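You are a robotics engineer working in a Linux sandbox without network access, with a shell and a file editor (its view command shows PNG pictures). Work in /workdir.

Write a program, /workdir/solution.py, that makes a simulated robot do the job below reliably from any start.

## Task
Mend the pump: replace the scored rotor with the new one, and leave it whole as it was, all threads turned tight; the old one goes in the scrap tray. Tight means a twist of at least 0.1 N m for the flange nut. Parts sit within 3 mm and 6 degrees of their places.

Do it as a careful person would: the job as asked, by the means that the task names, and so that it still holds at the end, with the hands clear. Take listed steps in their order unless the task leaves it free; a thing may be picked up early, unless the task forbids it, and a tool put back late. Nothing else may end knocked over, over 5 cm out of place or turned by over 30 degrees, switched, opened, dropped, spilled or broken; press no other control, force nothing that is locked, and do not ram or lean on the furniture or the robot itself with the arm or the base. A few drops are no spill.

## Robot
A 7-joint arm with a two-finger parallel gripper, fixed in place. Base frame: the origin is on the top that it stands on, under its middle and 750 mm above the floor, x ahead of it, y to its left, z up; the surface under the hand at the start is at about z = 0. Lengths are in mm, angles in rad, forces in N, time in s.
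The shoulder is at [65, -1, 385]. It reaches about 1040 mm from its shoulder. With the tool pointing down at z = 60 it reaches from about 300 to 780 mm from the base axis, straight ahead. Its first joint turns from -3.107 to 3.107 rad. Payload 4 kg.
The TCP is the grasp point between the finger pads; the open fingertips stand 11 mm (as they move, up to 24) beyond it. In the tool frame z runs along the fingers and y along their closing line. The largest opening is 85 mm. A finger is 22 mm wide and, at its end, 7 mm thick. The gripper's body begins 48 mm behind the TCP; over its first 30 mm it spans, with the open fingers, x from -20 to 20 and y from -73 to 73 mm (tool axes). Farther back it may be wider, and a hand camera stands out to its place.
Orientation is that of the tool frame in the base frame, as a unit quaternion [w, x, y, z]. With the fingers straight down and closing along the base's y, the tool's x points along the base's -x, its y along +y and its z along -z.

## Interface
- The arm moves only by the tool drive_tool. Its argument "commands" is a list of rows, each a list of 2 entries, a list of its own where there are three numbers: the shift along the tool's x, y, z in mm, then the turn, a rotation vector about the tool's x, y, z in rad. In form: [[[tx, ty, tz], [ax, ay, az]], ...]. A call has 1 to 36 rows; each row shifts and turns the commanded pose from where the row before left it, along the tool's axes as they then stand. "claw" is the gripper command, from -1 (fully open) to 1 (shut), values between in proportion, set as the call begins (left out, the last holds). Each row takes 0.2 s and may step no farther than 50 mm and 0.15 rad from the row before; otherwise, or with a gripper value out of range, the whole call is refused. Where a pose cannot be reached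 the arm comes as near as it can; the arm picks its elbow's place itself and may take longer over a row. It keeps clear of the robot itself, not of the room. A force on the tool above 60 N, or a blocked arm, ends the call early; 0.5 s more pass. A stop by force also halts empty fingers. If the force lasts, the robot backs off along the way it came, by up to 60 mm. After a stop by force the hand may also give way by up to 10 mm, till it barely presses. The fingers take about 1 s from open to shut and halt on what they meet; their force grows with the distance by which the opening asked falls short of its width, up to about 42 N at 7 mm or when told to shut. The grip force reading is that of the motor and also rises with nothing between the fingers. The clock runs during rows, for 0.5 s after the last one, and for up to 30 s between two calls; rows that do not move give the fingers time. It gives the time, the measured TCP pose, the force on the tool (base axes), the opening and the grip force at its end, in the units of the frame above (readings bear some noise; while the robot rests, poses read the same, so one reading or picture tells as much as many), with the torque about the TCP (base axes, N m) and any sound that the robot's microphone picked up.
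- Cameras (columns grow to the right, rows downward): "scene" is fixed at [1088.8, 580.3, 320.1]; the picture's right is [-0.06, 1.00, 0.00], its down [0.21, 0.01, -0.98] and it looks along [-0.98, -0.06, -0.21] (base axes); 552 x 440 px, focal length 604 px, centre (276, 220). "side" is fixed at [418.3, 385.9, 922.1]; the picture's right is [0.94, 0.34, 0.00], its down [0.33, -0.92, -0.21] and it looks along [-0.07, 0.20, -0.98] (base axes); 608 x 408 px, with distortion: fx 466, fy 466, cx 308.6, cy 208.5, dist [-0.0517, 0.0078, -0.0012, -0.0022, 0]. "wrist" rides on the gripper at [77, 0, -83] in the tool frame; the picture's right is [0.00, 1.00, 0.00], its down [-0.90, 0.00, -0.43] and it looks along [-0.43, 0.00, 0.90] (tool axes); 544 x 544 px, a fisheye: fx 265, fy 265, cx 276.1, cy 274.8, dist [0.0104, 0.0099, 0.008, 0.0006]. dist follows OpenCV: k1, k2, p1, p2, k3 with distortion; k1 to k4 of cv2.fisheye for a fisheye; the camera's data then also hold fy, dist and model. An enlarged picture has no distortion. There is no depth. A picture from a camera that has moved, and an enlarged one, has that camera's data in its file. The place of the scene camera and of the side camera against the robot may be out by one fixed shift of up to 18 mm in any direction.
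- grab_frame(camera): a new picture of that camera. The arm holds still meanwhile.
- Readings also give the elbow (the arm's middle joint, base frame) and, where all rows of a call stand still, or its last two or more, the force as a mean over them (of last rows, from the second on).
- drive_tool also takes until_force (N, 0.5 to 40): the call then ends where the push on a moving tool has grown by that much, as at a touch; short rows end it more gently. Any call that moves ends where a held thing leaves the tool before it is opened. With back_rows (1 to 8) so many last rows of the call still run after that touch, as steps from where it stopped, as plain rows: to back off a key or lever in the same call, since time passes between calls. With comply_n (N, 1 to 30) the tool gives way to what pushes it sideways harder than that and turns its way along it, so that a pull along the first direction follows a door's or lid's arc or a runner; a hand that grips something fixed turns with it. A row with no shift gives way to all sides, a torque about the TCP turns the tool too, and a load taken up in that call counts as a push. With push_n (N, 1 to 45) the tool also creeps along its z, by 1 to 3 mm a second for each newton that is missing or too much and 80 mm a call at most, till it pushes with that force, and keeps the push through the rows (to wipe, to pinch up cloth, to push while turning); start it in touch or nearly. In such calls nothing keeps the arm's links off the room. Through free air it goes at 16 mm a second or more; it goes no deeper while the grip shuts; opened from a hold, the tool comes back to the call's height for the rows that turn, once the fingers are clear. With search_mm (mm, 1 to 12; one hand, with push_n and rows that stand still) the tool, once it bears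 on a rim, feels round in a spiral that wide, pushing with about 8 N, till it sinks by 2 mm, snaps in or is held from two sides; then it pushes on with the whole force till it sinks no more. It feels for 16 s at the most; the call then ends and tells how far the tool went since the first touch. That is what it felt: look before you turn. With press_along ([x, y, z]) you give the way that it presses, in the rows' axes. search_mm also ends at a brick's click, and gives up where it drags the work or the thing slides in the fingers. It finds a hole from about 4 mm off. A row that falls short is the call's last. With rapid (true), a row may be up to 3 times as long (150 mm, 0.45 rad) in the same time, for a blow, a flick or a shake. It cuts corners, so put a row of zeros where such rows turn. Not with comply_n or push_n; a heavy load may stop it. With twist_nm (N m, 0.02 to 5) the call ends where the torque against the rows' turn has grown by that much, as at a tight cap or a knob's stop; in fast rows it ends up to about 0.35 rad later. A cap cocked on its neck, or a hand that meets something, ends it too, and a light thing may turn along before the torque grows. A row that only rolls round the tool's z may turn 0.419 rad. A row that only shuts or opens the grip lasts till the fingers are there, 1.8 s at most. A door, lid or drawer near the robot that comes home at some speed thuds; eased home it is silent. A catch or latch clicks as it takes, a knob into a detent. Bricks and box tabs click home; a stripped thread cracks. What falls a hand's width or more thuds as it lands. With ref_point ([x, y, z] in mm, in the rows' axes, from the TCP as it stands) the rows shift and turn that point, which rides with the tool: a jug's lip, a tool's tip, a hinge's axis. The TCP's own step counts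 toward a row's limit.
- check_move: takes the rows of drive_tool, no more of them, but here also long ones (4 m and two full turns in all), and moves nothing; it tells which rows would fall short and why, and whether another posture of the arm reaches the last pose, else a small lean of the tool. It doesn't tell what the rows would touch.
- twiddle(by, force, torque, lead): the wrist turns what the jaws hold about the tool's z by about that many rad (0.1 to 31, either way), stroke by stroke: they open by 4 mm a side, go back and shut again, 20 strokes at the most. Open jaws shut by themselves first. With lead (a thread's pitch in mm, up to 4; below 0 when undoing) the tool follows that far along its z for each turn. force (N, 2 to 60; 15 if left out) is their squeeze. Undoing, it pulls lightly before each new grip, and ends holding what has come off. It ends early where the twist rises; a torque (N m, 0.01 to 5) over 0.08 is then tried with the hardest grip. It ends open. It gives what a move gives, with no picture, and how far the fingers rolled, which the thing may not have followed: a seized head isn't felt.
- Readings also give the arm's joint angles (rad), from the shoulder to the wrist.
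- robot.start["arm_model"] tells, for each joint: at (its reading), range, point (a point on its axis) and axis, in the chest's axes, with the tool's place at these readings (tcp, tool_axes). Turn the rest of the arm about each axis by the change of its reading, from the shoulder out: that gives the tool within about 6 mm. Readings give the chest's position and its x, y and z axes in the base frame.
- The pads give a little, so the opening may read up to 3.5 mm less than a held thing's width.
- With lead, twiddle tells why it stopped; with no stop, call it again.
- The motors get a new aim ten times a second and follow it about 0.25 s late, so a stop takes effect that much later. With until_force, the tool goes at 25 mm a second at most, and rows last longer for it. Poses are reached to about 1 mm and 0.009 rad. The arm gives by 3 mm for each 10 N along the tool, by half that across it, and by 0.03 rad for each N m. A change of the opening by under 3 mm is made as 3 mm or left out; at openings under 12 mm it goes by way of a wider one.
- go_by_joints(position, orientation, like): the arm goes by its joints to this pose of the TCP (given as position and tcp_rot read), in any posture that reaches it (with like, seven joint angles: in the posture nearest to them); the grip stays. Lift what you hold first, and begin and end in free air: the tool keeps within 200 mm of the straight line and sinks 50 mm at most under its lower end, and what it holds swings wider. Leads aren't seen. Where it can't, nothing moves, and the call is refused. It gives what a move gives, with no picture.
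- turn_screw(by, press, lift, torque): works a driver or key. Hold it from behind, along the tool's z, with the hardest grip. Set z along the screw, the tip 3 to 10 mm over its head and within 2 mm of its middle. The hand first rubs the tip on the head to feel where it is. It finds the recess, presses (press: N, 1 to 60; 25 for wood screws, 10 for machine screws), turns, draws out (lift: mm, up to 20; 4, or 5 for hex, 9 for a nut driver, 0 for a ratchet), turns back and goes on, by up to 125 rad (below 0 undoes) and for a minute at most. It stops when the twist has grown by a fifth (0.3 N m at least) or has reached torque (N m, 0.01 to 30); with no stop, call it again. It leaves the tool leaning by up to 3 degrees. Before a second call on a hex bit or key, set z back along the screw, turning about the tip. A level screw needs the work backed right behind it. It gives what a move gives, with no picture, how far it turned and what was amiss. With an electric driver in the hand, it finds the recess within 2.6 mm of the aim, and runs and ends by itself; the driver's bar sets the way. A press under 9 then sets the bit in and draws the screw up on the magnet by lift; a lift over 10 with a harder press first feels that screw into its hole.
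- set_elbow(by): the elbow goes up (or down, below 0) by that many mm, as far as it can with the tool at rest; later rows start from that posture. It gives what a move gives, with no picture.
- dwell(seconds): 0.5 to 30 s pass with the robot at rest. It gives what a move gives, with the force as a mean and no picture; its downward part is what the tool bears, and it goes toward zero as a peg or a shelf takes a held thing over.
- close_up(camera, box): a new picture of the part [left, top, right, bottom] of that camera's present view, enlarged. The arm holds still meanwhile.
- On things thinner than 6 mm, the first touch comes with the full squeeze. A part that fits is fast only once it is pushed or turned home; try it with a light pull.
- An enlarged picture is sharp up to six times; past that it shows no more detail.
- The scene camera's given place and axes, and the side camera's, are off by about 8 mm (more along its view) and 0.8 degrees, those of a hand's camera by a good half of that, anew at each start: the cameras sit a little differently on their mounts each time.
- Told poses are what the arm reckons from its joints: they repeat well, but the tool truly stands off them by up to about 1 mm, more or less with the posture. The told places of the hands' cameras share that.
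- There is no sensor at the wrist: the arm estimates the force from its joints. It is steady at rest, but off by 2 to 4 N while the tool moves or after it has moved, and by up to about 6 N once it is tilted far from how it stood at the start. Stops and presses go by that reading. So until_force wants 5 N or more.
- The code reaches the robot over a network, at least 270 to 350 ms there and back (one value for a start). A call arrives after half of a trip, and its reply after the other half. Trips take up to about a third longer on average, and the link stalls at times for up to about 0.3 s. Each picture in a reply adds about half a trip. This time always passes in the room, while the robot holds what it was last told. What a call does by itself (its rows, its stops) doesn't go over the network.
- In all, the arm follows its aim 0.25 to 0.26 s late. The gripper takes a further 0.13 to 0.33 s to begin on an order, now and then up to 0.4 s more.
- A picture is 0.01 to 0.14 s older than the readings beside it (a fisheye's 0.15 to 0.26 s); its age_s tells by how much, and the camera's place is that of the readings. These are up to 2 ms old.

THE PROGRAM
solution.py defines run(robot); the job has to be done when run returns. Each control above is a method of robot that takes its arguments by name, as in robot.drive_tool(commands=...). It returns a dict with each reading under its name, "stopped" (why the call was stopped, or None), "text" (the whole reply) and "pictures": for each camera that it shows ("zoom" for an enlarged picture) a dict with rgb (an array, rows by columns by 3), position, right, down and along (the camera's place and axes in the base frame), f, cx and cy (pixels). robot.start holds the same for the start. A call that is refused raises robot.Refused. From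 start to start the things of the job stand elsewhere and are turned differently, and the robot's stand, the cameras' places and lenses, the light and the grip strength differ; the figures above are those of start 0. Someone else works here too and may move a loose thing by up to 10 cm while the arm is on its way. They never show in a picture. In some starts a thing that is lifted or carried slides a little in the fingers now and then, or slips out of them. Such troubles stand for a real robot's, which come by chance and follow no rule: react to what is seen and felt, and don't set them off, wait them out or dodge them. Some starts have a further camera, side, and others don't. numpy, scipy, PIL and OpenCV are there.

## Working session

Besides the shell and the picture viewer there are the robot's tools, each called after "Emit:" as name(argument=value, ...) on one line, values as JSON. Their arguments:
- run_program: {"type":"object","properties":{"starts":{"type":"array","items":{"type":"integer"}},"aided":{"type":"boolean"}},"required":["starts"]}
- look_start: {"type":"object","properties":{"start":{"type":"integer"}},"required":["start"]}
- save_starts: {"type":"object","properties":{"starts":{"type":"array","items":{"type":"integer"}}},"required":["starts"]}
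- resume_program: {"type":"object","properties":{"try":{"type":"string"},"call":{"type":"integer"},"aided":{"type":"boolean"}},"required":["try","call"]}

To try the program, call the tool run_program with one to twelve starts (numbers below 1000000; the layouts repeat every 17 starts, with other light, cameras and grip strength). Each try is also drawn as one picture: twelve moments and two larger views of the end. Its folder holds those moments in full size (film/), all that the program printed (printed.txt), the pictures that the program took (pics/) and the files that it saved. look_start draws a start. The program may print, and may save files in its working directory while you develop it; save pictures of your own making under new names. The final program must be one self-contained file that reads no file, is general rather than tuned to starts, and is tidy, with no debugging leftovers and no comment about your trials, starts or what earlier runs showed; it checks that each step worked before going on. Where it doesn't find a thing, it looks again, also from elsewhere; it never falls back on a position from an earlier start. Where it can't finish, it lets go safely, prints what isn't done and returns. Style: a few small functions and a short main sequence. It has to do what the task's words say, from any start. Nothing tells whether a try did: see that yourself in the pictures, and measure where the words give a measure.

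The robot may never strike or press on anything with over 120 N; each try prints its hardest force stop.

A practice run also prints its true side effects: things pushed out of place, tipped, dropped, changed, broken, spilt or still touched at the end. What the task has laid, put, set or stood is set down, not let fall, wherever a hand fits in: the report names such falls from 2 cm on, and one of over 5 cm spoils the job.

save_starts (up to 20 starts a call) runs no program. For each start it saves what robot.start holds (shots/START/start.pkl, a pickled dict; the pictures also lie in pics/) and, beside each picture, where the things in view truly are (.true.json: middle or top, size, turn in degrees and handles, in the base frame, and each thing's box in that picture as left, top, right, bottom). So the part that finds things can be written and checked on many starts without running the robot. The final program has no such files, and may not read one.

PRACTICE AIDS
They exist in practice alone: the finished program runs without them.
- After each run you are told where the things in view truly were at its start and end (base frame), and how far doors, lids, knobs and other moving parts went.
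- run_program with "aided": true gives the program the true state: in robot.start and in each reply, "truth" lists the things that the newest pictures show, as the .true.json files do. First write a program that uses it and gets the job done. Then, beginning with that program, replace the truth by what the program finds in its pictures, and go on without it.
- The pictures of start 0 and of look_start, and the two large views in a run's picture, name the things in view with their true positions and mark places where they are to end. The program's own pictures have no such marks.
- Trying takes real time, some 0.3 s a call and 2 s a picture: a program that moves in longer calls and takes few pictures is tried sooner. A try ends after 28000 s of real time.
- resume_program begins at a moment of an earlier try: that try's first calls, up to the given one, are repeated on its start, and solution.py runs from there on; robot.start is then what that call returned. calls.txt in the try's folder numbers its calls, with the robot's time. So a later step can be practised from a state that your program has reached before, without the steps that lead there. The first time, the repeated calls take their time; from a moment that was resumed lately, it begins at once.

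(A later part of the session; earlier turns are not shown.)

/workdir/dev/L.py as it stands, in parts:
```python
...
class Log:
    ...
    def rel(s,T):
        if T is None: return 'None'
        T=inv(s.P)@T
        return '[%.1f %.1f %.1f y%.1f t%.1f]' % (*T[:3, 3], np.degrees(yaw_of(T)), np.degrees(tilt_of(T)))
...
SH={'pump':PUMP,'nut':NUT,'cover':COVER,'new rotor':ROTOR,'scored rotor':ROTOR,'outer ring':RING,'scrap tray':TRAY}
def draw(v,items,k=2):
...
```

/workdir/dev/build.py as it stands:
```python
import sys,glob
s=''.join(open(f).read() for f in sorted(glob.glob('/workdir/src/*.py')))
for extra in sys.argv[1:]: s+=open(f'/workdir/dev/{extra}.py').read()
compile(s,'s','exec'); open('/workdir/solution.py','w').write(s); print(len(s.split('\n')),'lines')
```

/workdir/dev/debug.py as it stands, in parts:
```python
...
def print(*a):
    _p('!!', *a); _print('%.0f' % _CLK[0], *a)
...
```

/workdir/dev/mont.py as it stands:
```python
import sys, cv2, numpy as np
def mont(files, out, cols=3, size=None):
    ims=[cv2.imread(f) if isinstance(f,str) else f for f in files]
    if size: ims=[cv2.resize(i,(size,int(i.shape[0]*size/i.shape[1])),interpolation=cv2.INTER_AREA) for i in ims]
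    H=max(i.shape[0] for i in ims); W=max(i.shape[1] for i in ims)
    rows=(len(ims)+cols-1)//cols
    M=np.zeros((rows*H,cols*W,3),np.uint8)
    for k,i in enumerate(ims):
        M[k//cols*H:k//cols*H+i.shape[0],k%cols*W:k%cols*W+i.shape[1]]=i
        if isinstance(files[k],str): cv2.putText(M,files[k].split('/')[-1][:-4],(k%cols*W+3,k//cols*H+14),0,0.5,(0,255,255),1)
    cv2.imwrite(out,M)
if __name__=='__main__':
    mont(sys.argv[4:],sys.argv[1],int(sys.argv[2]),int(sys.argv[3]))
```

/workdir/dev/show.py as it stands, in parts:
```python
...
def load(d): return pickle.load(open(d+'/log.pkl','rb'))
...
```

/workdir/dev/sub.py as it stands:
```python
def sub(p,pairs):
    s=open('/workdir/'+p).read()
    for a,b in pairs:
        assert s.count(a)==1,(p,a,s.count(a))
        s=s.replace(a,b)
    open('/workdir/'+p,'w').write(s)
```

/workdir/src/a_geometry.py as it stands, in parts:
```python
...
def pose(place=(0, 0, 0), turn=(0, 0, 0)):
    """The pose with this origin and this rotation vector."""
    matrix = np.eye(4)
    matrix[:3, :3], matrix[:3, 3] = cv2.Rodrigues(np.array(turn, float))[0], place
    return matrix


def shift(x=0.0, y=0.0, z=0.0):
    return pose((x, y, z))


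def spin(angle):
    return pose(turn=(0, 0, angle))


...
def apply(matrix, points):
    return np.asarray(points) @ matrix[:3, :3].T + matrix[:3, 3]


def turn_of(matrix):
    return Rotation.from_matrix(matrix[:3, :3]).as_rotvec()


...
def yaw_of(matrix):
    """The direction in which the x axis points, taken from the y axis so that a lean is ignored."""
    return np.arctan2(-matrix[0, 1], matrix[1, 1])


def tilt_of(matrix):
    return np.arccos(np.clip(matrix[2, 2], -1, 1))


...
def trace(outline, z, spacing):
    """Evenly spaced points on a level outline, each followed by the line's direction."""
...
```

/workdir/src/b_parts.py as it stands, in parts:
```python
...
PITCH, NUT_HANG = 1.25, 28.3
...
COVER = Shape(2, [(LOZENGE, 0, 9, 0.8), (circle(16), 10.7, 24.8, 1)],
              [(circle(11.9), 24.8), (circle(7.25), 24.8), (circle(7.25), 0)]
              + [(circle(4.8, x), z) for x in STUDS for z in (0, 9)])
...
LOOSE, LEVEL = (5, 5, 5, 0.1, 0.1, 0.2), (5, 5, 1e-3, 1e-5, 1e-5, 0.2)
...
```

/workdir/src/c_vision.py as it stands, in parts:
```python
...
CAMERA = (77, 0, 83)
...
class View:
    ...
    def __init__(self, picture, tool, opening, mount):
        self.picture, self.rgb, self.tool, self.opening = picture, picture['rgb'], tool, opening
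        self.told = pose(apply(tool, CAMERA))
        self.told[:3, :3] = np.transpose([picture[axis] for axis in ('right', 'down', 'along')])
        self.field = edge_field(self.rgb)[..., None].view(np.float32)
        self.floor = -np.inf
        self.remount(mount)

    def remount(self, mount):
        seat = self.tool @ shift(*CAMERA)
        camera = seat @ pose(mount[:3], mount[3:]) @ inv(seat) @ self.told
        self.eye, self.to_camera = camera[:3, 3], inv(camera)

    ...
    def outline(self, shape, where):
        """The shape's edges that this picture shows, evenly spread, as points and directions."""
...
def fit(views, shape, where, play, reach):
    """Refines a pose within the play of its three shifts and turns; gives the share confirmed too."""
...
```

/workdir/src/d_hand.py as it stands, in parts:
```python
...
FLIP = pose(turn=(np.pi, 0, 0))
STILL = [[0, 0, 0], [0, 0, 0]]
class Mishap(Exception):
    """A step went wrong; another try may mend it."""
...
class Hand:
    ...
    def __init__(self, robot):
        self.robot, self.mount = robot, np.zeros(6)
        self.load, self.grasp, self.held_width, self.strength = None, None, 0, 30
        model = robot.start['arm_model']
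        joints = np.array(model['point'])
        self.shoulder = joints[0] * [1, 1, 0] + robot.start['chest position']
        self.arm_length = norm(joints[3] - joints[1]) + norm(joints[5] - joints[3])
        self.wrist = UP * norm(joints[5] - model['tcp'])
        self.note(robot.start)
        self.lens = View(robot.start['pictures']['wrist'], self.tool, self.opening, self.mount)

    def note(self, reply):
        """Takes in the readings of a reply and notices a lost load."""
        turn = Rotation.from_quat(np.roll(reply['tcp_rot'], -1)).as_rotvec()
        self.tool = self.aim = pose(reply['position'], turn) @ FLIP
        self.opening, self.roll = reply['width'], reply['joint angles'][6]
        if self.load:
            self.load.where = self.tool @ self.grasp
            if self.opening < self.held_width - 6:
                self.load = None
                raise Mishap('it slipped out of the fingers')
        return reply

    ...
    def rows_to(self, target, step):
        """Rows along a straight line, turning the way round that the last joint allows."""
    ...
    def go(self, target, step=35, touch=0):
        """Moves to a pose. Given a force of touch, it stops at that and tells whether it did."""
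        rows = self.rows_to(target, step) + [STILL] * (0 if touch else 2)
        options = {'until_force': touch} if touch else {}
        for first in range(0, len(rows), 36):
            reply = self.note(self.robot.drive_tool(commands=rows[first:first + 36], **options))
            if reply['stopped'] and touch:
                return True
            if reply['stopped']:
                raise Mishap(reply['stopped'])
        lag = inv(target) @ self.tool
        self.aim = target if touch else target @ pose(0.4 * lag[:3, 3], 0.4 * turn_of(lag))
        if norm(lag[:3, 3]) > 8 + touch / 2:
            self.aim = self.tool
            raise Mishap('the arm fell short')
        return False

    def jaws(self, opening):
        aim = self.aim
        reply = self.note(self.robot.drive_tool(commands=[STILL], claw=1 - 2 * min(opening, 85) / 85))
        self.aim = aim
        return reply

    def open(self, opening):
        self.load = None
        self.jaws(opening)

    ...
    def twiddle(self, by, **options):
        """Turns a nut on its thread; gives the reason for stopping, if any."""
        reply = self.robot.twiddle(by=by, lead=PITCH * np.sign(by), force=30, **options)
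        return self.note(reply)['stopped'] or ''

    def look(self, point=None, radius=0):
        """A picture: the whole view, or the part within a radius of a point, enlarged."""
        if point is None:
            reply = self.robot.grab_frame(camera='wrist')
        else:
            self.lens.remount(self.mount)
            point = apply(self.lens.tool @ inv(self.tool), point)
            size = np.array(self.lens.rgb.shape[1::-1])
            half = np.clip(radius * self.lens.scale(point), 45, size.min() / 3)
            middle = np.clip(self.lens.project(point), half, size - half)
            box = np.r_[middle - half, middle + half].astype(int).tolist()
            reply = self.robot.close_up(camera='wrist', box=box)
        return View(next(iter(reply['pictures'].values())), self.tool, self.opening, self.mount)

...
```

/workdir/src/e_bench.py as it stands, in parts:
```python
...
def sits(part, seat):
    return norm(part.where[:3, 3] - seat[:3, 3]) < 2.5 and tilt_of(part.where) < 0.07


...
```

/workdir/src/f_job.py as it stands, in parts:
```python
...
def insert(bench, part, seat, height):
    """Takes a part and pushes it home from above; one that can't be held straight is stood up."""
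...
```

```bash
cd /workdir; cat > dev/u4.py <<'E'
import sys,time; sys.path.insert(0,'dev')
from L import *
D=[];TT=[]
for name in ['016_start%d'%s for s in (2,4,6,7,9,11,12,16)]:
    lg=Log(name); dd=[]
    for i,e in enumerate(lg.L[:90]):
        for n,(T,s),ids,fo,span in e['res']:
            if len(ids)==2 and T is not None and s>=.5 and 'tray' not in n and tilt_of(T)<.05:
                sh=SH[n.rstrip(' 12')]; R=inv(lg.P)@T; z=R[2,3]
                lv=[l for l in (0,13,36) if abs(z-l)<2.5]
                if not lv: continue
                G=pose([*T[:2,3],lv[0]])@spin(yaw_of(T)); out=[]
                for mode in (0,1):
                  for j in ids:
                    v=lg.v(j)
                    if mode: v.told[:3,3]=v.picture['position']; v.remount(lg.L[j]['mount'])
                    W,s1=fit([v],sh,G,LEVEL,1.5); out.append((inv(lg.P)@W)[:2,3])
                dd.append(np.r_[out[1]-out[0],out[3]-out[2]])
    dd=np.array(dd); print(name,len(dd),'mean',dd.mean(0),'sd',dd.std(0))
E
OMP_NUM_THREADS=1 python3 dev/u4.py; python3 - <<'E'
import pickle
L,P=pickle.load(open('/workdir/runs/016_start2/log.pkl','rb'))
print({k:v for k,v in L[51]['pic'].items() if k!='rgb'}); print({k:v for k,v in L[52]['pic'].items() if k!='rgb'}); print(L[51]['tool'])
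E
```

```text
016_start2 6 mean [-0.06  0.03  0.06  0.25] sd [0.46 0.21 0.11 0.3 ]
016_start4 13 mean [0.32 0.15 0.16 0.34] sd [0.13 0.39 0.14 0.3 ]
016_start6 13 mean [ 0.07 -0.03  0.09  0.47] sd [0.18 0.33 0.16 0.64]
016_start7 6 mean [ 0.09  0.19 -0.02  0.33] sd [0.18 0.2  0.17 0.31]
016_start9 13 mean [-0.07 -0.1  -0.04 -0.  ] sd [0.18 0.34 0.17 0.23]
016_start11 12 mean [0.33 0.16 0.26 0.27] sd [0.15 0.18 0.18 0.72]
016_start12 5 mean [-0.05 -0.08 -0.01  0.21] sd [0.15 0.28 0.23 0.28]
016_start16 7 mean [-0.02  0.15 -0.01  0.51] sd [0.22 0.43 0.17 0.26]
{'position': array([380.1, 482.4, 216.7]), 'right': array([-7.082e-01, -7.060e-01,  1.000e-04]), 'down': array([-0.6373,  0.6393,  0.4304]), 'along': array([-0.3039,  0.3047, -0.9027]), 'f': 1025.6, 'cx': 280.7, 'cy': 304.7, 'age_s': 0.202}
{'position': array([380.2, 482.4, 216.7]), 'right': array([-0.7082, -0.706 ,  0.    ]), 'down': array([-0.6373,  0.6392,  0.4304]), 'along': array([-0.3039,  0.3047, -0.9027]), 'f': 265.0, 'cx': 276.1, 'cy': 274.8, 'fy': 265.0, 'dist': array([0.0104, 0.0099, 0.008 , 0.0006]), 'model': 'fisheye', 'age_s': 0.193}
[[ 7.06758357e-01  7.07455033e-01  1.33531325e-16  3.25500000e+02]
 [-7.07455033e-01  7.06758357e-01  1.99684000e-16  5.36400000e+02]
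 [ 4.68930710e-17 -2.35595744e-16  1.00000000e+00  1.34900000e+02]
 [ 0.00000000e+00  0.00000000e+00  0.00000000e+00  1.00000000e+00]]
```

```bash
cd /workdir; python3 - <<'E'
import sys; sys.path.insert(0,'dev')
from sub import sub
sub('src/c_vision.py',[("self.told = pose(apply(tool, CAMERA))","self.told = pose((apply(tool, CAMERA) + picture['position']) / 2)")])
sub('src/e_bench.py',[("seat[:3, 3]) < 2.5","seat[:3, 3]) < 3")])
sub('src/d_hand.py',[
("""        self.tool = self.aim = pose(reply['position'], turn) @ FLIP
""","""        self.tool = pose(reply['position'], turn) @ FLIP
        if reply['stopped']:
            self.aim = self.tool
"""),
("""        self.note(robot.start)
""","""        self.note(robot.start)
        self.aim = self.tool
"""),
("""        aim = self.aim
        reply = self.note(self.robot.drive_tool(commands=[STILL], claw=1 - 2 * min(opening, 85) / 85))
        self.aim = aim
        return reply
""","""        return self.note(self.robot.drive_tool(commands=[STILL], claw=1 - 2 * min(opening, 85) / 85))
"""),
("""        reply = self.robot.twiddle(by=by, lead=PITCH * np.sign(by), force=30, **options)
        return self.note(reply)['stopped'] or ''
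""","""        reply = self.note(self.robot.twiddle(by=by, lead=PITCH * np.sign(by), force=30, **options))
        self.aim = self.tool
        return reply['stopped'] or ''
"""),
("""        if point is None:
            reply""","""        self.note(self.robot.dwell(seconds=0.6))
        if point is None:
            reply"""),
("""        rows = self.rows_to(target, step) + [STILL] * (0 if touch else 2)
        options = {'until_force': touch} if touch else {}
""","""        rows = self.rows_to(target, step) + [STILL] * (0 if touch else 2)
        options, self.aim = {'until_force': touch} if touch else {}, target
"""),
("""        self.aim = target if touch else target @ pose(0.4 * lag[:3, 3], 0.4 * turn_of(lag))
        if norm(lag[:3, 3]) > 8 + touch / 2:
            self.aim = self.tool
            raise Mishap('the arm fell short')
""","""        if norm(lag[:3, 3]) > 8 + touch / 2:
            self.aim = self.tool
            raise Mishap('the arm fell short')
        if not touch:
            self.aim = target @ pose(0.4 * lag[:3, 3], 0.4 * turn_of(lag))
"""),
])
E
sed -n 28,90p src/d_hand.py; python3 -c "
import pickle; d=pickle.load(open('/workdir/shots/0/start.pkl','rb')); print(d.keys(), d.get('stopped','nokey'))"
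```

```text
        self.note(robot.start)
        self.aim = self.tool
        self.lens = View(robot.start['pictures']['wrist'], self.tool, self.opening, self.mount)

    def note(self, reply):
        """Takes in the readings of a reply and notices a lost load."""
        turn = Rotation.from_quat(np.roll(reply['tcp_rot'], -1)).as_rotvec()
        self.tool = pose(reply['position'], turn) @ FLIP
        if reply['stopped']:
            self.aim = self.tool
        self.opening, self.roll = reply['width'], reply['joint angles'][6]
        if self.load:
            self.load.where = self.tool @ self.grasp
            if self.opening < self.held_width - 6:
                self.load = None
                raise Mishap('it slipped out of the fingers')
        return reply

    def azimuth(self, place):
        return np.arctan2(place[1] - self.shoulder[1], place[0] - self.shoulder[0])

    def reaches(self, target):
        return norm(apply(target, self.wrist) - self.shoulder) < self.arm_length - 12

    def rows_to(self, target, step):
        """Rows along a straight line, turning the way round that the last joint allows."""
        start, line = self.aim, target[:3, 3] - self.aim[:3, 3]
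        turn = wrap(yaw_of(target) - yaw_of(start))
        if abs(turn) > 0.3:
            here, there = self.azimuth(start[:3, 3]), self.azimuth(target[:3, 3])
            roll = self.roll + wrap(yaw_of(start) - here - self.roll)
            turn = wrap(yaw_of(target) - there) - roll + wrap(there - here)
        lean = turn_of(inv(spin(turn) @ start) @ target)
        count = int(max(norm(line) / step, (abs(turn) + norm(lean)) / 0.14)) + 1
        path = [pose(start[:3, 3] + part * line) @ spin(part * turn) @ pose(-start[:3, 3]) @ start
                @ pose(turn=part * lean) @ FLIP for part in np.linspace(0, 1, count + 1)]
        steps = [inv(before) @ after for before, after in zip(path, path[1:])]
        return [[step[:3, 3].tolist(), turn_of(step).tolist()] for step in steps]

    def go(self, target, step=35, touch=0):
        """Moves to a pose. Given a force of touch, it stops at that and tells whether it did."""
        rows = self.rows_to(target, step) + [STILL] * (0 if touch else 2)
        options, self.aim = {'until_force': touch} if touch else {}, target
        for first in range(0, len(rows), 36):
            reply = self.note(self.robot.drive_tool(commands=rows[first:first + 36], **options))
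            if reply['stopped'] and touch:
                return True
            if reply['stopped']:
                raise Mishap(reply['stopped'])
        lag = inv(target) @ self.tool
        if norm(lag[:3, 3]) > 8 + touch / 2:
            self.aim = self.tool
            raise Mishap('the arm fell short')
        if not touch:
            self.aim = target @ pose(0.4 * lag[:3, 3], 0.4 * turn_of(lag))
        return False

    def jaws(self, opening):
        return self.note(self.robot.drive_tool(commands=[STILL], claw=1 - 2 * min(opening, 85) / 85))

    def open(self, opening):
        self.load = None
        self.jaws(opening)
dict_keys(['stopped', 'text', 'clock', 'position', 'tcp_rot', 'force', 'moment', 'width', 'grip_force', 'joint angles', 'elbow', 'chest position', 'chest axes', 'pictures', 'arm_model']) None
```

```bash
cd /workdir; python3 - <<'E'
import sys; sys.path.insert(0,'dev')
from sub import sub
sub('src/d_hand.py',[("                self.load = None\n                raise","                self.load, self.aim = None, self.tool\n                raise")])
E
python3 dev/build.py debug
```

```text
1114 lines
```

Emit:
run_program(starts=[0,1,2,3,5,7,8,10,12,13,15,16])

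```text
start 0: the program ran to its end; ended at 1627 s after 532 calls; force stops 0; side effects: none; picture: runs/017_start0/film.png
truly, at the start (base frame, mm): new rotor middle [153.0, 451.0, 33.0], turned 165.0 degrees; pump cover middle [325.0, 537.0, 49.0], turned 45.0 degrees; flange nut middle [290.0, 502.0, 51.0], turned 45.0 degrees; flange nut middle [361.0, 573.0, 51.0], turned 45.0 degrees; scored rotor middle [325.0, 537.0, 46.0], turned 45.0 degrees; pump scrap top [452.0, 693.0, 4.0], turned 45.0 degrees; red flat connector middle [-3.0, 258.0, 8.0], turned -45.0 degrees; blue flat connector middle [32.0, 223.0, 8.0], turned -45.0 degrees; leaflet middle [138.0, 764.0, 133.0], turned 44.0 degrees; yellow flat connector middle [67.0, 188.0, 8.0], turned -45.0 degrees
truly, at the end (base frame, mm): new rotor middle [325.0, 538.0, 46.0], turned -13.0 degrees; pump cover middle [325.0, 538.0, 49.0], turned 45.0 degrees; flange nut middle [290.0, 502.0, 51.0], turned 79.0 degrees; flange nut middle [361.0, 573.0, 51.0], turned -98.0 degrees; scored rotor middle [442.0, 682.0, 37.0], turned 45.0 degrees; pump scrap top [452.0, 693.0, 4.0], turned 45.0 degrees; scrap tray middle [452.0, 693.0, 16.0], turned 45.0 degrees; leaflet middle [138.0, 764.0, 133.0], turned 44.0 degrees; bolt middle [622.0, 863.0, 9.0], turned 45.0 degrees
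796 new rotor: the fingers missed it
1624 The pump is mended.
cpu 68

start 1: the program ran to its end; ended at 1407 s after 428 calls; force stops 0; side effects: none; picture: runs/017_start1/film.png
truly, at the start (base frame, mm): new rotor middle [500.0, 443.0, 33.0], turned 1.0 degrees; pump cover middle [325.0, 537.0, 49.0], turned 45.0 degrees; flange nut middle [290.0, 502.0, 51.0], turned 45.0 degrees; flange nut middle [361.0, 573.0, 51.0], turned 45.0 degrees; scored rotor middle [325.0, 537.0, 46.0], turned 45.0 degrees; pump scrap top [452.0, 693.0, 4.0], turned 45.0 degrees
truly, at the end (base frame, mm): new rotor middle [325.0, 537.0, 46.0], turned -15.0 degrees; pump cover middle [326.0, 538.0, 49.0], turned 45.0 degrees; flange nut middle [290.0, 502.0, 51.0], turned 80.0 degrees; flange nut middle [361.0, 573.0, 51.0], turned -100.0 degrees; scored rotor middle [447.0, 683.0, 37.0], turned 45.0 degrees; pump scrap top [452.0, 693.0, 4.0], turned 45.0 degrees; scrap tray middle [452.0, 693.0, 16.0], turned 45.0 degrees; leaflet middle [135.0, 592.0, 133.0], turned 43.0 degrees; bolt middle [622.0, 863.0, 9.0], turned 45.0 degrees
1404 The pump is mended.
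cpu 28

start 2: the program ran to its end; ended at 846 s after 308 calls; force stops 0; side effects: none; picture: runs/017_start2/film.png
truly, at the start (base frame, mm): new rotor middle [272.0, 414.0, 33.0], turned -110.0 degrees; pump cover middle [325.0, 537.0, 49.0], turned 45.0 degrees; flange nut middle [290.0, 502.0, 51.0], turned 45.0 degrees; flange nut middle [361.0, 573.0, 51.0], turned 45.0 degrees; scored rotor middle [325.0, 537.0, 46.0], turned 45.0 degrees; pump scrap top [453.0, 693.0, 4.0], turned 45.0 degrees
truly, at the end (base frame, mm): new rotor middle [272.0, 414.0, 33.0], turned -110.0 degrees; pump cover middle [326.0, 538.0, 49.0], turned 45.0 degrees; flange nut middle [340.0, 417.0, 5.0], turned 105.0 degrees; flange nut middle [446.0, 527.0, 5.0], turned -75.0 degrees; scored rotor middle [325.0, 538.0, 46.0], turned 45.0 degrees; pump scrap top [453.0, 693.0, 4.0], turned 45.0 degrees; scrap tray middle [453.0, 693.0, 16.0], turned 45.0 degrees; leaflet middle [137.0, 753.0, 133.0], turned 48.0 degrees
650 cover: it slipped out of the fingers
706 cover: the fingers met something on the way down
736 cover: the fingers met something on the way down
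760 cover: the fingers met something on the way down
779 cover: the fingers met something on the way down
798 cover: the fingers met something on the way down
819 cover: the fingers met something on the way down
843 cover: the fingers met something on the way down
843 Stopped: the cover did not get to its place. Not done: take off the cover, scrap the scored rotor, fit the new rotor, fit the cover, tighten the nuts.
cpu 27

start 3: the program ran to its end; ended at 1430 s after 426 calls; force stops 0; side effects: none; picture: runs/017_start3/film.png
truly, at the start (base frame, mm): new rotor middle [102.0, 463.0, 33.0], turned -82.0 degrees; pump cover middle [290.0, 502.0, 49.0], turned 45.0 degrees; flange nut middle [254.0, 467.0, 51.0], turned 45.0 degrees; flange nut middle [325.0, 537.0, 51.0], turned 45.0 degrees; scored rotor middle [290.0, 502.0, 46.0], turned 45.0 degrees; pump scrap top [417.0, 658.0, 4.0], turned 45.0 degrees; leaflet middle [57.0, 627.0, 133.0], turned 44.0 degrees; red flat connector middle [-39.0, 223.0, 8.0], turned -45.0 degrees; blue flat connector middle [-3.0, 188.0, 8.0], turned -45.0 degrees
truly, at the end (base frame, mm): new rotor middle [290.0, 502.0, 46.0], turned -76.0 degrees; pump cover middle [290.0, 503.0, 49.0], turned 45.0 degrees; flange nut middle [254.0, 467.0, 51.0], turned 80.0 degrees; flange nut middle [325.0, 537.0, 51.0], turned -98.0 degrees; scored rotor middle [412.0, 648.0, 37.0], turned 48.0 degrees; pump scrap top [417.0, 658.0, 4.0], turned 45.0 degrees; scrap tray middle [417.0, 658.0, 16.0], turned 45.0 degrees; leaflet middle [57.0, 627.0, 133.0], turned 44.0 degrees; bolt middle [587.0, 827.0, 9.0], turned 45.0 degrees
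1427 The pump is mended.
cpu 29

start 5: the program ran to its end; ended at 1513 s after 475 calls; force stops 0; side effects: none; picture: runs/017_start5/film.png
truly, at the start (base frame, mm): new rotor middle [110.0, 388.0, 33.0], turned -45.0 degrees; pump cover middle [325.0, 537.0, 49.0], turned 45.0 degrees; flange nut middle [290.0, 502.0, 51.0], turned 45.0 degrees; flange nut middle [361.0, 573.0, 51.0], turned 45.0 degrees; scored rotor middle [325.0, 537.0, 46.0], turned 45.0 degrees; pump scrap top [452.0, 693.0, 4.0], turned 45.0 degrees; leaflet middle [123.0, 673.0, 133.0], turned 35.0 degrees; red flat connector middle [-3.0, 258.0, 8.0], turned -45.0 degrees; blue flat connector middle [32.0, 223.0, 8.0], turned -45.0 degrees; yellow flat connector middle [67.0, 188.0, 8.0], turned -45.0 degrees
truly, at the end (base frame, mm): new rotor middle [325.0, 538.0, 46.0], turned -14.0 degrees; pump cover middle [326.0, 538.0, 49.0], turned 45.0 degrees; flange nut middle [290.0, 502.0, 51.0], turned 84.0 degrees; flange nut middle [361.0, 573.0, 51.0], turned -94.0 degrees; scored rotor middle [447.0, 683.0, 37.0], turned 45.0 degrees; pump scrap top [452.0, 693.0, 4.0], turned 45.0 degrees; scrap tray middle [452.0, 693.0, 16.0], turned 45.0 degrees; leaflet middle [123.0, 673.0, 133.0], turned 35.0 degrees; bolt middle [622.0, 863.0, 9.0], turned 45.0 degrees
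1157 nut 2: the fingers missed it
1217 nut 2: it is off the axis of the fingers
1510 The pump is mended.
cpu 42

start 7: the program ran to its end; ended at 1439 s after 432 calls; force stops 0; side effects: none; picture: runs/017_start7/film.png
truly, at the start (base frame, mm): new rotor middle [221.0, 330.0, 33.0], turned 117.0 degrees; pump cover middle [255.0, 537.0, 49.0], turned 45.0 degrees; flange nut middle [219.0, 502.0, 51.0], turned 45.0 degrees; flange nut middle [290.0, 573.0, 51.0], turned 45.0 degrees; scored rotor middle [255.0, 537.0, 46.0], turned 45.0 degrees; pump scrap top [382.0, 693.0, 4.0], turned 45.0 degrees
truly, at the end (base frame, mm): new rotor middle [255.0, 537.0, 46.0], turned 105.0 degrees; pump cover middle [255.0, 538.0, 49.0], turned 45.0 degrees; flange nut middle [219.0, 502.0, 51.0], turned 84.0 degrees; flange nut middle [290.0, 573.0, 51.0], turned -97.0 degrees; scored rotor middle [377.0, 682.0, 37.0], turned 45.0 degrees; pump scrap top [382.0, 693.0, 4.0], turned 45.0 degrees; scrap tray middle [382.0, 693.0, 16.0], turned 45.0 degrees; leaflet middle [106.0, 783.0, 133.0], turned 47.0 degrees; bolt middle [552.0, 863.0, 9.0], turned 45.0 degrees
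1436 The pump is mended.
cpu 26

start 8: the program ran to its end; ended at 1382 s after 414 calls; force stops 0; side effects: none; picture: runs/017_start8/film.png
truly, at the start (base frame, mm): new rotor middle [-4.0, 427.0, 33.0], turned -153.0 degrees; pump cover middle [219.0, 502.0, 49.0], turned 45.0 degrees; flange nut middle [184.0, 467.0, 51.0], turned 45.0 degrees; flange nut middle [255.0, 537.0, 51.0], turned 45.0 degrees; scored rotor middle [219.0, 502.0, 46.0], turned 45.0 degrees; pump scrap top [346.0, 658.0, 4.0], turned 45.0 degrees
truly, at the end (base frame, mm): new rotor middle [219.0, 502.0, 46.0], turned -136.0 degrees; pump cover middle [220.0, 502.0, 49.0], turned 45.0 degrees; flange nut middle [184.0, 467.0, 51.0], turned 84.0 degrees; flange nut middle [255.0, 537.0, 51.0], turned 84.0 degrees; scored rotor middle [342.0, 647.0, 37.0], turned 45.0 degrees; pump scrap top [346.0, 658.0, 4.0], turned 45.0 degrees; scrap tray middle [346.0, 658.0, 16.0], turned 45.0 degrees; leaflet middle [113.0, 773.0, 133.0], turned 58.0 degrees; bolt middle [516.0, 827.0, 9.0], turned 45.0 degrees
1378 The pump is mended.
cpu 25

start 10: the program ran to its end; ended at 1425 s after 459 calls; force stops 0; side effects: none; picture: runs/017_start10/film.png
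truly, at the start (base frame, mm): new rotor middle [304.0, 598.0, 33.0], turned -160.0 degrees; pump cover middle [361.0, 502.0, 49.0], turned 45.0 degrees; flange nut middle [325.0, 467.0, 51.0], turned 45.0 degrees; flange nut middle [396.0, 537.0, 51.0], turned 45.0 degrees; scored rotor middle [361.0, 502.0, 46.0], turned 45.0 degrees; pump scrap top [488.0, 658.0, 4.0], turned 45.0 degrees; red flat connector middle [32.0, 223.0, 8.0], turned -45.0 degrees; leaflet middle [209.0, 725.0, 133.0], turned 43.0 degrees; blue flat connector middle [67.0, 188.0, 8.0], turned -45.0 degrees; yellow flat connector middle [103.0, 152.0, 8.0], turned -45.0 degrees
truly, at the end (base frame, mm): new rotor middle [361.0, 502.0, 46.0], turned -135.0 degrees; pump cover middle [361.0, 502.0, 49.0], turned 45.0 degrees; flange nut middle [325.0, 467.0, 51.0], turned 85.0 degrees; flange nut middle [396.0, 537.0, 51.0], turned -95.0 degrees; scored rotor middle [481.0, 648.0, 37.0], turned 45.0 degrees; pump scrap top [488.0, 658.0, 4.0], turned 45.0 degrees; scrap tray middle [488.0, 658.0, 16.0], turned 45.0 degrees; leaflet middle [209.0, 725.0, 133.0], turned 43.0 degrees; bolt middle [657.0, 827.0, 9.0], turned 45.0 degrees
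1422 The pump is mended.
cpu 36

start 12: the program ran to its end; ended at 1405 s after 422 calls; force stops 0; side effects: none; picture: runs/017_start12/film.png
truly, at the start (base frame, mm): new rotor middle [240.0, 575.0, 33.0], turned 82.0 degrees; pump cover middle [361.0, 573.0, 49.0], turned 45.0 degrees; flange nut middle [325.0, 537.0, 51.0], turned 45.0 degrees; flange nut middle [396.0, 608.0, 51.0], turned 45.0 degrees; scored rotor middle [361.0, 573.0, 46.0], turned 45.0 degrees; pump scrap top [488.0, 728.0, 4.0], turned 45.0 degrees; red flat connector middle [32.0, 294.0, 8.0], turned -45.0 degrees; blue flat connector middle [67.0, 258.0, 8.0], turned -45.0 degrees; leaflet middle [130.0, 724.0, 133.0], turned 35.0 degrees; yellow flat connector middle [103.0, 223.0, 8.0], turned -45.0 degrees
truly, at the end (base frame, mm): new rotor middle [361.0, 573.0, 46.0], turned 105.0 degrees; pump cover middle [361.0, 574.0, 49.0], turned 45.0 degrees; flange nut middle [325.0, 537.0, 51.0], turned -93.0 degrees; flange nut middle [396.0, 608.0, 51.0], turned 149.0 degrees; scored rotor middle [483.0, 720.0, 37.0], turned 45.0 degrees; pump scrap top [488.0, 728.0, 4.0], turned 45.0 degrees; scrap tray middle [488.0, 728.0, 16.0], turned 45.0 degrees; leaflet middle [130.0, 724.0, 133.0], turned 35.0 degrees; bolt middle [657.0, 898.0, 9.0], turned 45.0 degrees
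1402 The pump is mended.
cpu 28

start 13: the program ran to its end; ended at 1451 s after 439 calls; force stops 0; side effects: none; picture: runs/017_start13/film.png
truly, at the start (base frame, mm): new rotor middle [246.0, 479.0, 37.0], turned 149.0 degrees; pump cover middle [361.0, 573.0, 49.0], turned 45.0 degrees; flange nut middle [325.0, 537.0, 51.0], turned 45.0 degrees; flange nut middle [396.0, 608.0, 51.0], turned 45.0 degrees; scored rotor middle [361.0, 573.0, 46.0], turned 45.0 degrees; pump scrap top [488.0, 728.0, 4.0], turned 45.0 degrees; leaflet middle [254.0, 813.0, 133.0], turned 46.0 degrees; blue flat connector middle [68.0, 258.0, 8.0], turned -45.0 degrees; red flat connector middle [32.0, 294.0, 8.0], turned -45.0 degrees; yellow flat connector middle [103.0, 223.0, 8.0], turned -45.0 degrees; scrap tray middle [488.0, 728.0, 16.0], turned 45.0 degrees
truly, at the end (base frame, mm): new rotor middle [361.0, 573.0, 46.0], turned 166.0 degrees; pump cover middle [361.0, 573.0, 49.0], turned 45.0 degrees; flange nut middle [325.0, 537.0, 51.0], turned -30.0 degrees; flange nut middle [396.0, 608.0, 51.0], turned -148.0 degrees; scored rotor middle [482.0, 718.0, 37.0], turned 45.0 degrees; pump scrap top [488.0, 728.0, 4.0], turned 45.0 degrees; scrap tray middle [488.0, 728.0, 16.0], turned 45.0 degrees; leaflet middle [254.0, 813.0, 133.0], turned 46.0 degrees; bolt middle [658.0, 898.0, 9.0], turned 45.0 degrees
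375 nut 1: it slipped out of the fingers
1448 The pump is mended.
cpu 43

start 15: the program ran to its end; ended at 1502 s after 454 calls; force stops 0; side effects: none; picture: runs/017_start15/film.png
truly, at the start (base frame, mm): new rotor middle [462.0, 329.0, 33.0], turned -6.0 degrees; pump cover middle [710.0, 150.0, 49.0], turned 0.0 degrees; flange nut middle [660.0, 150.0, 51.0], turned 0.0 degrees; flange nut middle [760.0, 150.0, 51.0], turned 0.0 degrees; scored rotor middle [710.0, 150.0, 46.0], turned 0.0 degrees; pump scrap top [910.0, 170.0, 4.0], turned 0.0 degrees; hook-up chart middle [70.0, 484.0, 158.0], turned 0.0 degrees; red flat connector middle [281.0, 185.0, 8.0], turned -90.0 degrees; blue flat connector middle [281.0, 135.0, 8.0], turned -90.0 degrees; yellow flat connector middle [281.0, 85.0, 8.0], turned -90.0 degrees
truly, at the end (base frame, mm): new rotor middle [710.0, 150.0, 46.0], turned 0.0 degrees; pump cover middle [711.0, 150.0, 49.0], turned 0.0 degrees; flange nut middle [660.0, 150.0, 51.0], turned -145.0 degrees; flange nut middle [760.0, 150.0, 51.0], turned 95.0 degrees; scored rotor middle [899.0, 167.0, 37.0], turned 0.0 degrees; pump scrap top [910.0, 170.0, 4.0], turned 0.0 degrees; scrap tray middle [910.0, 170.0, 16.0], turned 0.0 degrees; leaflet middle [748.0, 401.0, 133.0], turned 4.0 degrees; bolt middle [1150.0, 170.0, 9.0], turned 0.0 degrees
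910 nut 1: the fingers missed it
1499 The pump is mended.
cpu 44

start 16: the program ran to its end; ended at 1481 s after 463 calls; force stops 0; side effects: none; picture: runs/017_start16/film.png
truly, at the start (base frame, mm): new rotor middle [390.0, 610.0, 33.0], turned 31.0 degrees; pump cover middle [254.0, 608.0, 49.0], turned 45.0 degrees; flange nut middle [219.0, 573.0, 51.0], turned 45.0 degrees; flange nut middle [290.0, 644.0, 51.0], turned 45.0 degrees; scored rotor middle [254.0, 608.0, 46.0], turned 45.0 degrees; pump scrap top [382.0, 764.0, 4.0], turned 45.0 degrees; blue flat connector middle [-39.0, 294.0, 8.0], turned -45.0 degrees; yellow flat connector middle [-3.0, 258.0, 8.0], turned -45.0 degrees; red flat connector middle [-74.0, 329.0, 8.0], turned -45.0 degrees
truly, at the end (base frame, mm): new rotor middle [254.0, 608.0, 46.0], turned 45.0 degrees; pump cover middle [254.0, 609.0, 49.0], turned 45.0 degrees; flange nut middle [219.0, 573.0, 51.0], turned 83.0 degrees; flange nut middle [290.0, 644.0, 51.0], turned -96.0 degrees; scored rotor middle [377.0, 753.0, 37.0], turned 45.0 degrees; pump scrap top [382.0, 764.0, 4.0], turned 45.0 degrees; scrap tray middle [382.0, 764.0, 16.0], turned 45.0 degrees; leaflet middle [120.0, 846.0, 133.0], turned 42.0 degrees; bolt middle [551.0, 933.0, 9.0], turned 45.0 degrees
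894 nut 1: it slipped out of the fingers
1478 The pump is mended.
cpu 45
```

```bash
cd /workdir; cat > dev/tr.sh <<'E'
#!/bin/bash
# run t0 t1
awk -v a=$2 -v b=$3 '$1>=a && $1<=b' /workdir/runs/$1/trace.txt | sed -e 's/the force on the tool changed by as much as was asked.*/TOUCH/' -e 's/; the commanded pose is now the measured one//' -e 's/ cpu [0-9]*//' | cut -c1-${4:-150}
E
chmod +x dev/tr.sh; dev/tr.sh 017_start2 620 800; echo; dev/tr.sh 017_start0 770 1010
```

```text
620    call 175 [77.8 -95.4 25.5 y-89.7 t0.4] F [-0.6, -0.4, 2.5] w 13.0 45.3 stopped in row 12: TOUCH
630   see nut 2 [43, 44] n 8 [77.4 -93.1 -0.7 y0.4 t0.2] 0.86 call 183
630 DONE take_off call 183
638   see cover [45, 46] n 16 [-0.2 -0.0 36.1 y-0.1 t0.2] 0.76 call 189
648  hold cover [-0.5 -0.2 -35.9 y90.0 t0.3] w 32.0 44.9 call 195
650    call 196 [-0.0 -0.5 121.8 y-90.1 t0.2] F [-0.2, 0.8, 0.5] w 0.0 5.9 stopped in row 6: the held thing left the tool []
650 !! cover: it slipped out of the fingers
662   see cover [48, 49] n 16 [-14.2 -2.8 84.3 y113.0 t9.6] 0.25 call 206
678   see cover [50, 51] n 61 [0.1 -0.2 44.1 y-0.4 t179.6] 0.68 call 217
690   see cover [52, 53] n 16 [-0.2 -0.1 44.3 y-0.4 t179.8] 0.75 call 223
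706    call 229 [-4.6 3.6 66.4 y143.5 t0.2] F [-0.1, -0.6, 1.9] w 45.4 0.5 stopped in row 8: TOUCH
706 !! cover: the fingers met something on the way down
720   see cover [55, 56] n 16 [0.1 -0.1 44.3 y-0.3 t179.8] 0.74 call 236
736    call 242 [-4.1 0.8 66.8 y169.3 t0.0] F [-1.1, -0.4, 1.0] w 45.4 0.1 stopped in row 7: TOUCH
736 !! cover: the fingers met something on the way down
750   see cover [58, 59] n 16 [0.0 -0.1 44.1 y-0.4 t179.9] 0.78 call 249
760    call 255 [0.8 -16.3 69.0 y-90.1 t17.3] F [-1.1, 0.7, 1.7] w 44.6 0.0 stopped in row 6: TOUCH
760 !! cover: the fingers met something on the way down
768   see cover [61, 62] n 16 [0.4 0.4 43.9 y-0.4 t179.7] 0.75 call 262
779    call 268 [-3.1 4.8 69.2 y-45.5 t17.4] F [-1.6, 0.8, 1.5] w 44.6 0.1 stopped in row 7: TOUCH
779 !! cover: the fingers met something on the way down
789   see cover [64, 65] n 16 [0.6 0.3 43.8 y179.7 t179.6] 0.78 call 275
798    call 281 [1.4 -4.4 66.8 y-83.6 t0.0] F [-0.6, -0.3, 1.8] w 45.4 0.2 stopped in row 7: TOUCH
798 !! cover: the fingers met something on the way down

771   see new rotor [59, 60] n 6 [-183.2 61.1 -0.1 y59.7 t0.1] 0.80 call 257
776   see outer ring [61] n 7 [-3.2 -0.4 37.0 y-50.8 t4.3] 0.76 call 260
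785   see new rotor [62, 63] n 6 [-183.1 61.2 -0.3 y119.7 t0.0] 0.79 call 266
796 !! new rotor: the fingers missed it
805   see new rotor [65, 66] n 6 None 0.00 call 280
815   see new rotor [67, 68] n 51 [-135.5 10.5 19.8 y170.9 t98.4] 0.30 call 287
815   see new rotor [67, 68] n 115 [-225.2 9.5 21.8 y0.7 t96.4] 0.36 call 287
854   see new rotor [70] n 39 [-218.6 5.1 40.3 y-5.8 t102.2] 0.40 call 293
857   see new rotor [71] n 39 [-264.1 86.5 24.4 y145.9 t106.7] 0.72 call 295
869   see new rotor [72, 73] n 6 [-263.9 87.6 23.8 y145.8 t107.1] 0.76 call 302
875   see outer ring [74] n 7 [-3.2 -0.4 36.8 y-50.8 t4.1] 0.76 call 305
885   see new rotor [75, 76] n 6 [-263.8 87.7 23.4 y145.3 t107.2] 0.75 call 312
904  hold new rotor [-40.8 -0.3 -9.0 y-26.3 t107.0] w 13.7 41.9 call 319
921    call 324 [44.6 -256.4 46.4 y-5.8 t66.3] F [-0.2, -1.7, 1.0] w 13.7 42.1 stopped in row 12: TOUCH
935   see new rotor [78, 79] n 6 [34.2 -255.1 3.1 y119.3 t35.5] 0.77 call 332
940   see outer ring [80] n 7 [-3.6 -1.1 36.6 y-50.8 t3.7] 0.76 call 335
950   see new rotor [81, 82] n 6 [34.2 -254.8 3.1 y119.5 t35.4] 0.77 call 341
964  hold new rotor [-27.8 0.2 -53.1 y125.6 t35.3] w 13.9 41.9 call 348
975    call 353 [-89.1 -259.8 59.0 y-8.0 t35.2] F [-0.1, 0.4, 1.2] w 13.9 42.1 stopped in row 10: TOUCH
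988   see new rotor [84, 85] n 6 [-82.5 -260.5 -1.0 y112.5 t0.2] 0.79 call 361
994   see outer ring [86] n 7 [-3.7 -1.0 36.8 y-50.7 t3.9] 0.76 call 364
1003   see new rotor [87, 88] n 6 [-82.4 -260.5 -0.5 y112.4 t0.2] 0.80 call 370
```

```bash
cd /workdir; dev/tr.sh 017_start5 1130 1260; echo; dev/tr.sh 017_start15 890 1000; echo; dev/tr.sh 017_start16 880 970; echo;  dev/tr.sh 017_start13 365 420
```

```text
1137   see nut 1 [82, 83] n 8 [-50.0 0.3 44.3 y39.4 t0.3] 0.93 call 367
1137 DONE fit_nut call 367
1146   see nut 2 [84, 85] n 8 [79.6 -95.0 -0.8 y60.0 t0.2] 0.88 call 373
1157 !! nut 2: the fingers missed it
1166   see nut 2 [87, 88] n 8 None 0.00 call 387
1176   see nut 2 [89, 90] n 50 [23.2 -102.0 -1.1 y-3.4 t0.2] 0.76 call 394
1196   see nut 2 [91, 92] n 8 [23.4 -101.4 -2.2 y-3.7 t0.4] 0.88 call 400
1208  hold nut 2 [1.0 0.4 -28.8 y90.3 t0.0] w 12.8 35.5 call 407
1215   see nut 2 [94] n 18 [49.6 -1.1 61.9 y-0.4 t0.1] 0.92 call 411
1215   grasp [1.9 0.3 -26.6 y90.1 t0.1]
1217 !! nut 2: it is off the axis of the fingers
1228    call 417 [79.1 -92.7 26.3 y-90.0 t0.2] F [-0.8, 0.6, 0.6] w 12.8 34.6 stopped in row 12: TOUCH
1239   see nut 2 [95, 96] n 8 [79.1 -94.3 -1.0 y59.7 t0.2] 0.89 call 425
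1248  hold nut 2 [-0.1 0.0 -28.0 y149.9 t0.2] w 12.8 34.9 call 431
1255   see nut 2 [98] n 18 [49.7 -0.9 60.3 y60.2 t0.2] 0.91 call 435
1255   grasp [0.4 0.4 -27.7 y150.0 t0.4]

890   see cover [72, 73] n 16 [0.5 0.6 35.7 y-0.0 t0.1] 0.83 call 314
890 DONE fit_cover call 314
899   see nut 1 [74, 75] n 8 [-78.5 -96.6 -1.0 y59.5 t0.5] 0.87 call 320
910 !! nut 1: the fingers missed it
920   see nut 1 [77, 78] n 8 None 0.00 call 334
930   see nut 1 [79, 80] n 50 [-124.5 -72.8 -0.4 y-1.3 t0.4] 0.74 call 341
952   see nut 1 [81, 82] n 8 [-124.8 -72.3 -1.0 y58.7 t0.3] 0.86 call 347
964  hold nut 1 [-0.3 -0.9 -28.4 y150.1 t0.0] w 12.7 42.7 call 354
972   see nut 1 [84] n 18 [-49.2 0.1 60.0 y59.8 t0.4] 0.87 call 359
972   grasp [-0.2 -0.1 -27.4 y149.7 t0.5]
978    call 361 [-50.2 -0.4 80.3 y-89.9 t0.2] F [-1.9, -1.3, 2.4] w 12.7 43.3 stopped in row 12: TOUCH

882   see nut 1 [79, 80] n 8 [-77.5 -98.8 -1.4 y120.0 t0.5] 0.84 call 333
892  hold nut 1 [-0.5 0.2 -27.8 y-149.9 t0.1] w 12.8 33.5 call 339
894    call 340 [-77.5 -99.7 88.2 y-90.1 t0.1] F [-0.5, -1.8, -1.3] w 0.0 26.6 stopped in row 7: the held thing left the tool []
894 !! nut 1: it slipped out of the fingers
902   see nut 1 [82, 83] n 8 None 0.00 call 347
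912   see nut 1 [84, 85] n 50 [-77.6 -97.3 -2.0 y-61.6 t0.7] 0.75 call 354
933   see nut 1 [86, 87] n 8 [-77.8 -97.8 -1.1 y-61.1 t0.0] 0.86 call 360
943  hold nut 1 [-0.0 0.0 -28.8 y29.9 t0.1] w 12.8 33.6 call 366
949   see nut 1 [89] n 18 [-50.1 0.0 60.9 y-60.3 t0.7] 0.90 call 370
949   grasp [-0.1 0.4 -28.1 y29.7 t0.7]
956    call 372 [-50.2 0.1 80.9 y-89.5 t0.6] F [-1.3, -1.9, -1.7] w 12.8 34.0 stopped in row 15: TOUCH

366   see nut 1 [34] n 18 [-49.6 -0.5 63.7 y-61.3 t0.3] 0.92 call 119
366   grasp [0.2 -0.1 -27.9 y90.0 t0.2]
375    call 120 [-80.4 -85.6 92.0 y-67.4 t0.4] F [-0.4, -0.8, 2.0] w 0.0 16.6 stopped in row 36: the held thing left the tool []
375 !! nut 1: it slipped out of the fingers
383   see nut 1 [35, 36] n 8 None 0.00 call 127
394   see nut 1 [37, 38] n 50 [-77.7 -81.9 -0.8 y-23.6 t1.1] 0.80 call 134
414   see nut 1 [39, 40] n 8 [-77.8 -82.2 -0.2 y36.9 t0.3] 0.88 call 140
414 DONE take_off call 140
```

```bash
cd /workdir; python3 - <<'E'
import sys; sys.path.insert(0,'dev')
from L import *
b=Log('017_start2'); T=b.L[51]['res'][0][1][0]; G=b.P@shift(z=36)
def f(lg,i,T):
    v=lg.v(i)
    return cv2.resize(draw(v,[(COVER,T)]),(700,700),interpolation=cv2.INTER_AREA)
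mont([f(b,50,T),f(b,51,T),f(b,52,G),f(b,53,G)],'pics/m.png',2)
for ids in((50,51),(52,53)):
  vs=[b.v(i) for i in ids]
  for g in (G,T):
    W,s=fit(vs,COVER,g,LOOSE,3); print(b.rel(W),s,sum(len(v.outline(COVER,W)[0]) for v in vs))
E
```

```text
[-0.0 -0.2 36.2 y-0.5 t0.1] 0.6723646723646723 707
[0.1 -0.2 44.1 y-0.4 t179.6] 0.6674757281553398 412
[-0.2 -0.1 36.2 y-0.4 t0.2] 0.7626404494382022 713
[-0.2 -0.1 44.2 y-0.4 t179.8] 0.7266009852216748 405
```

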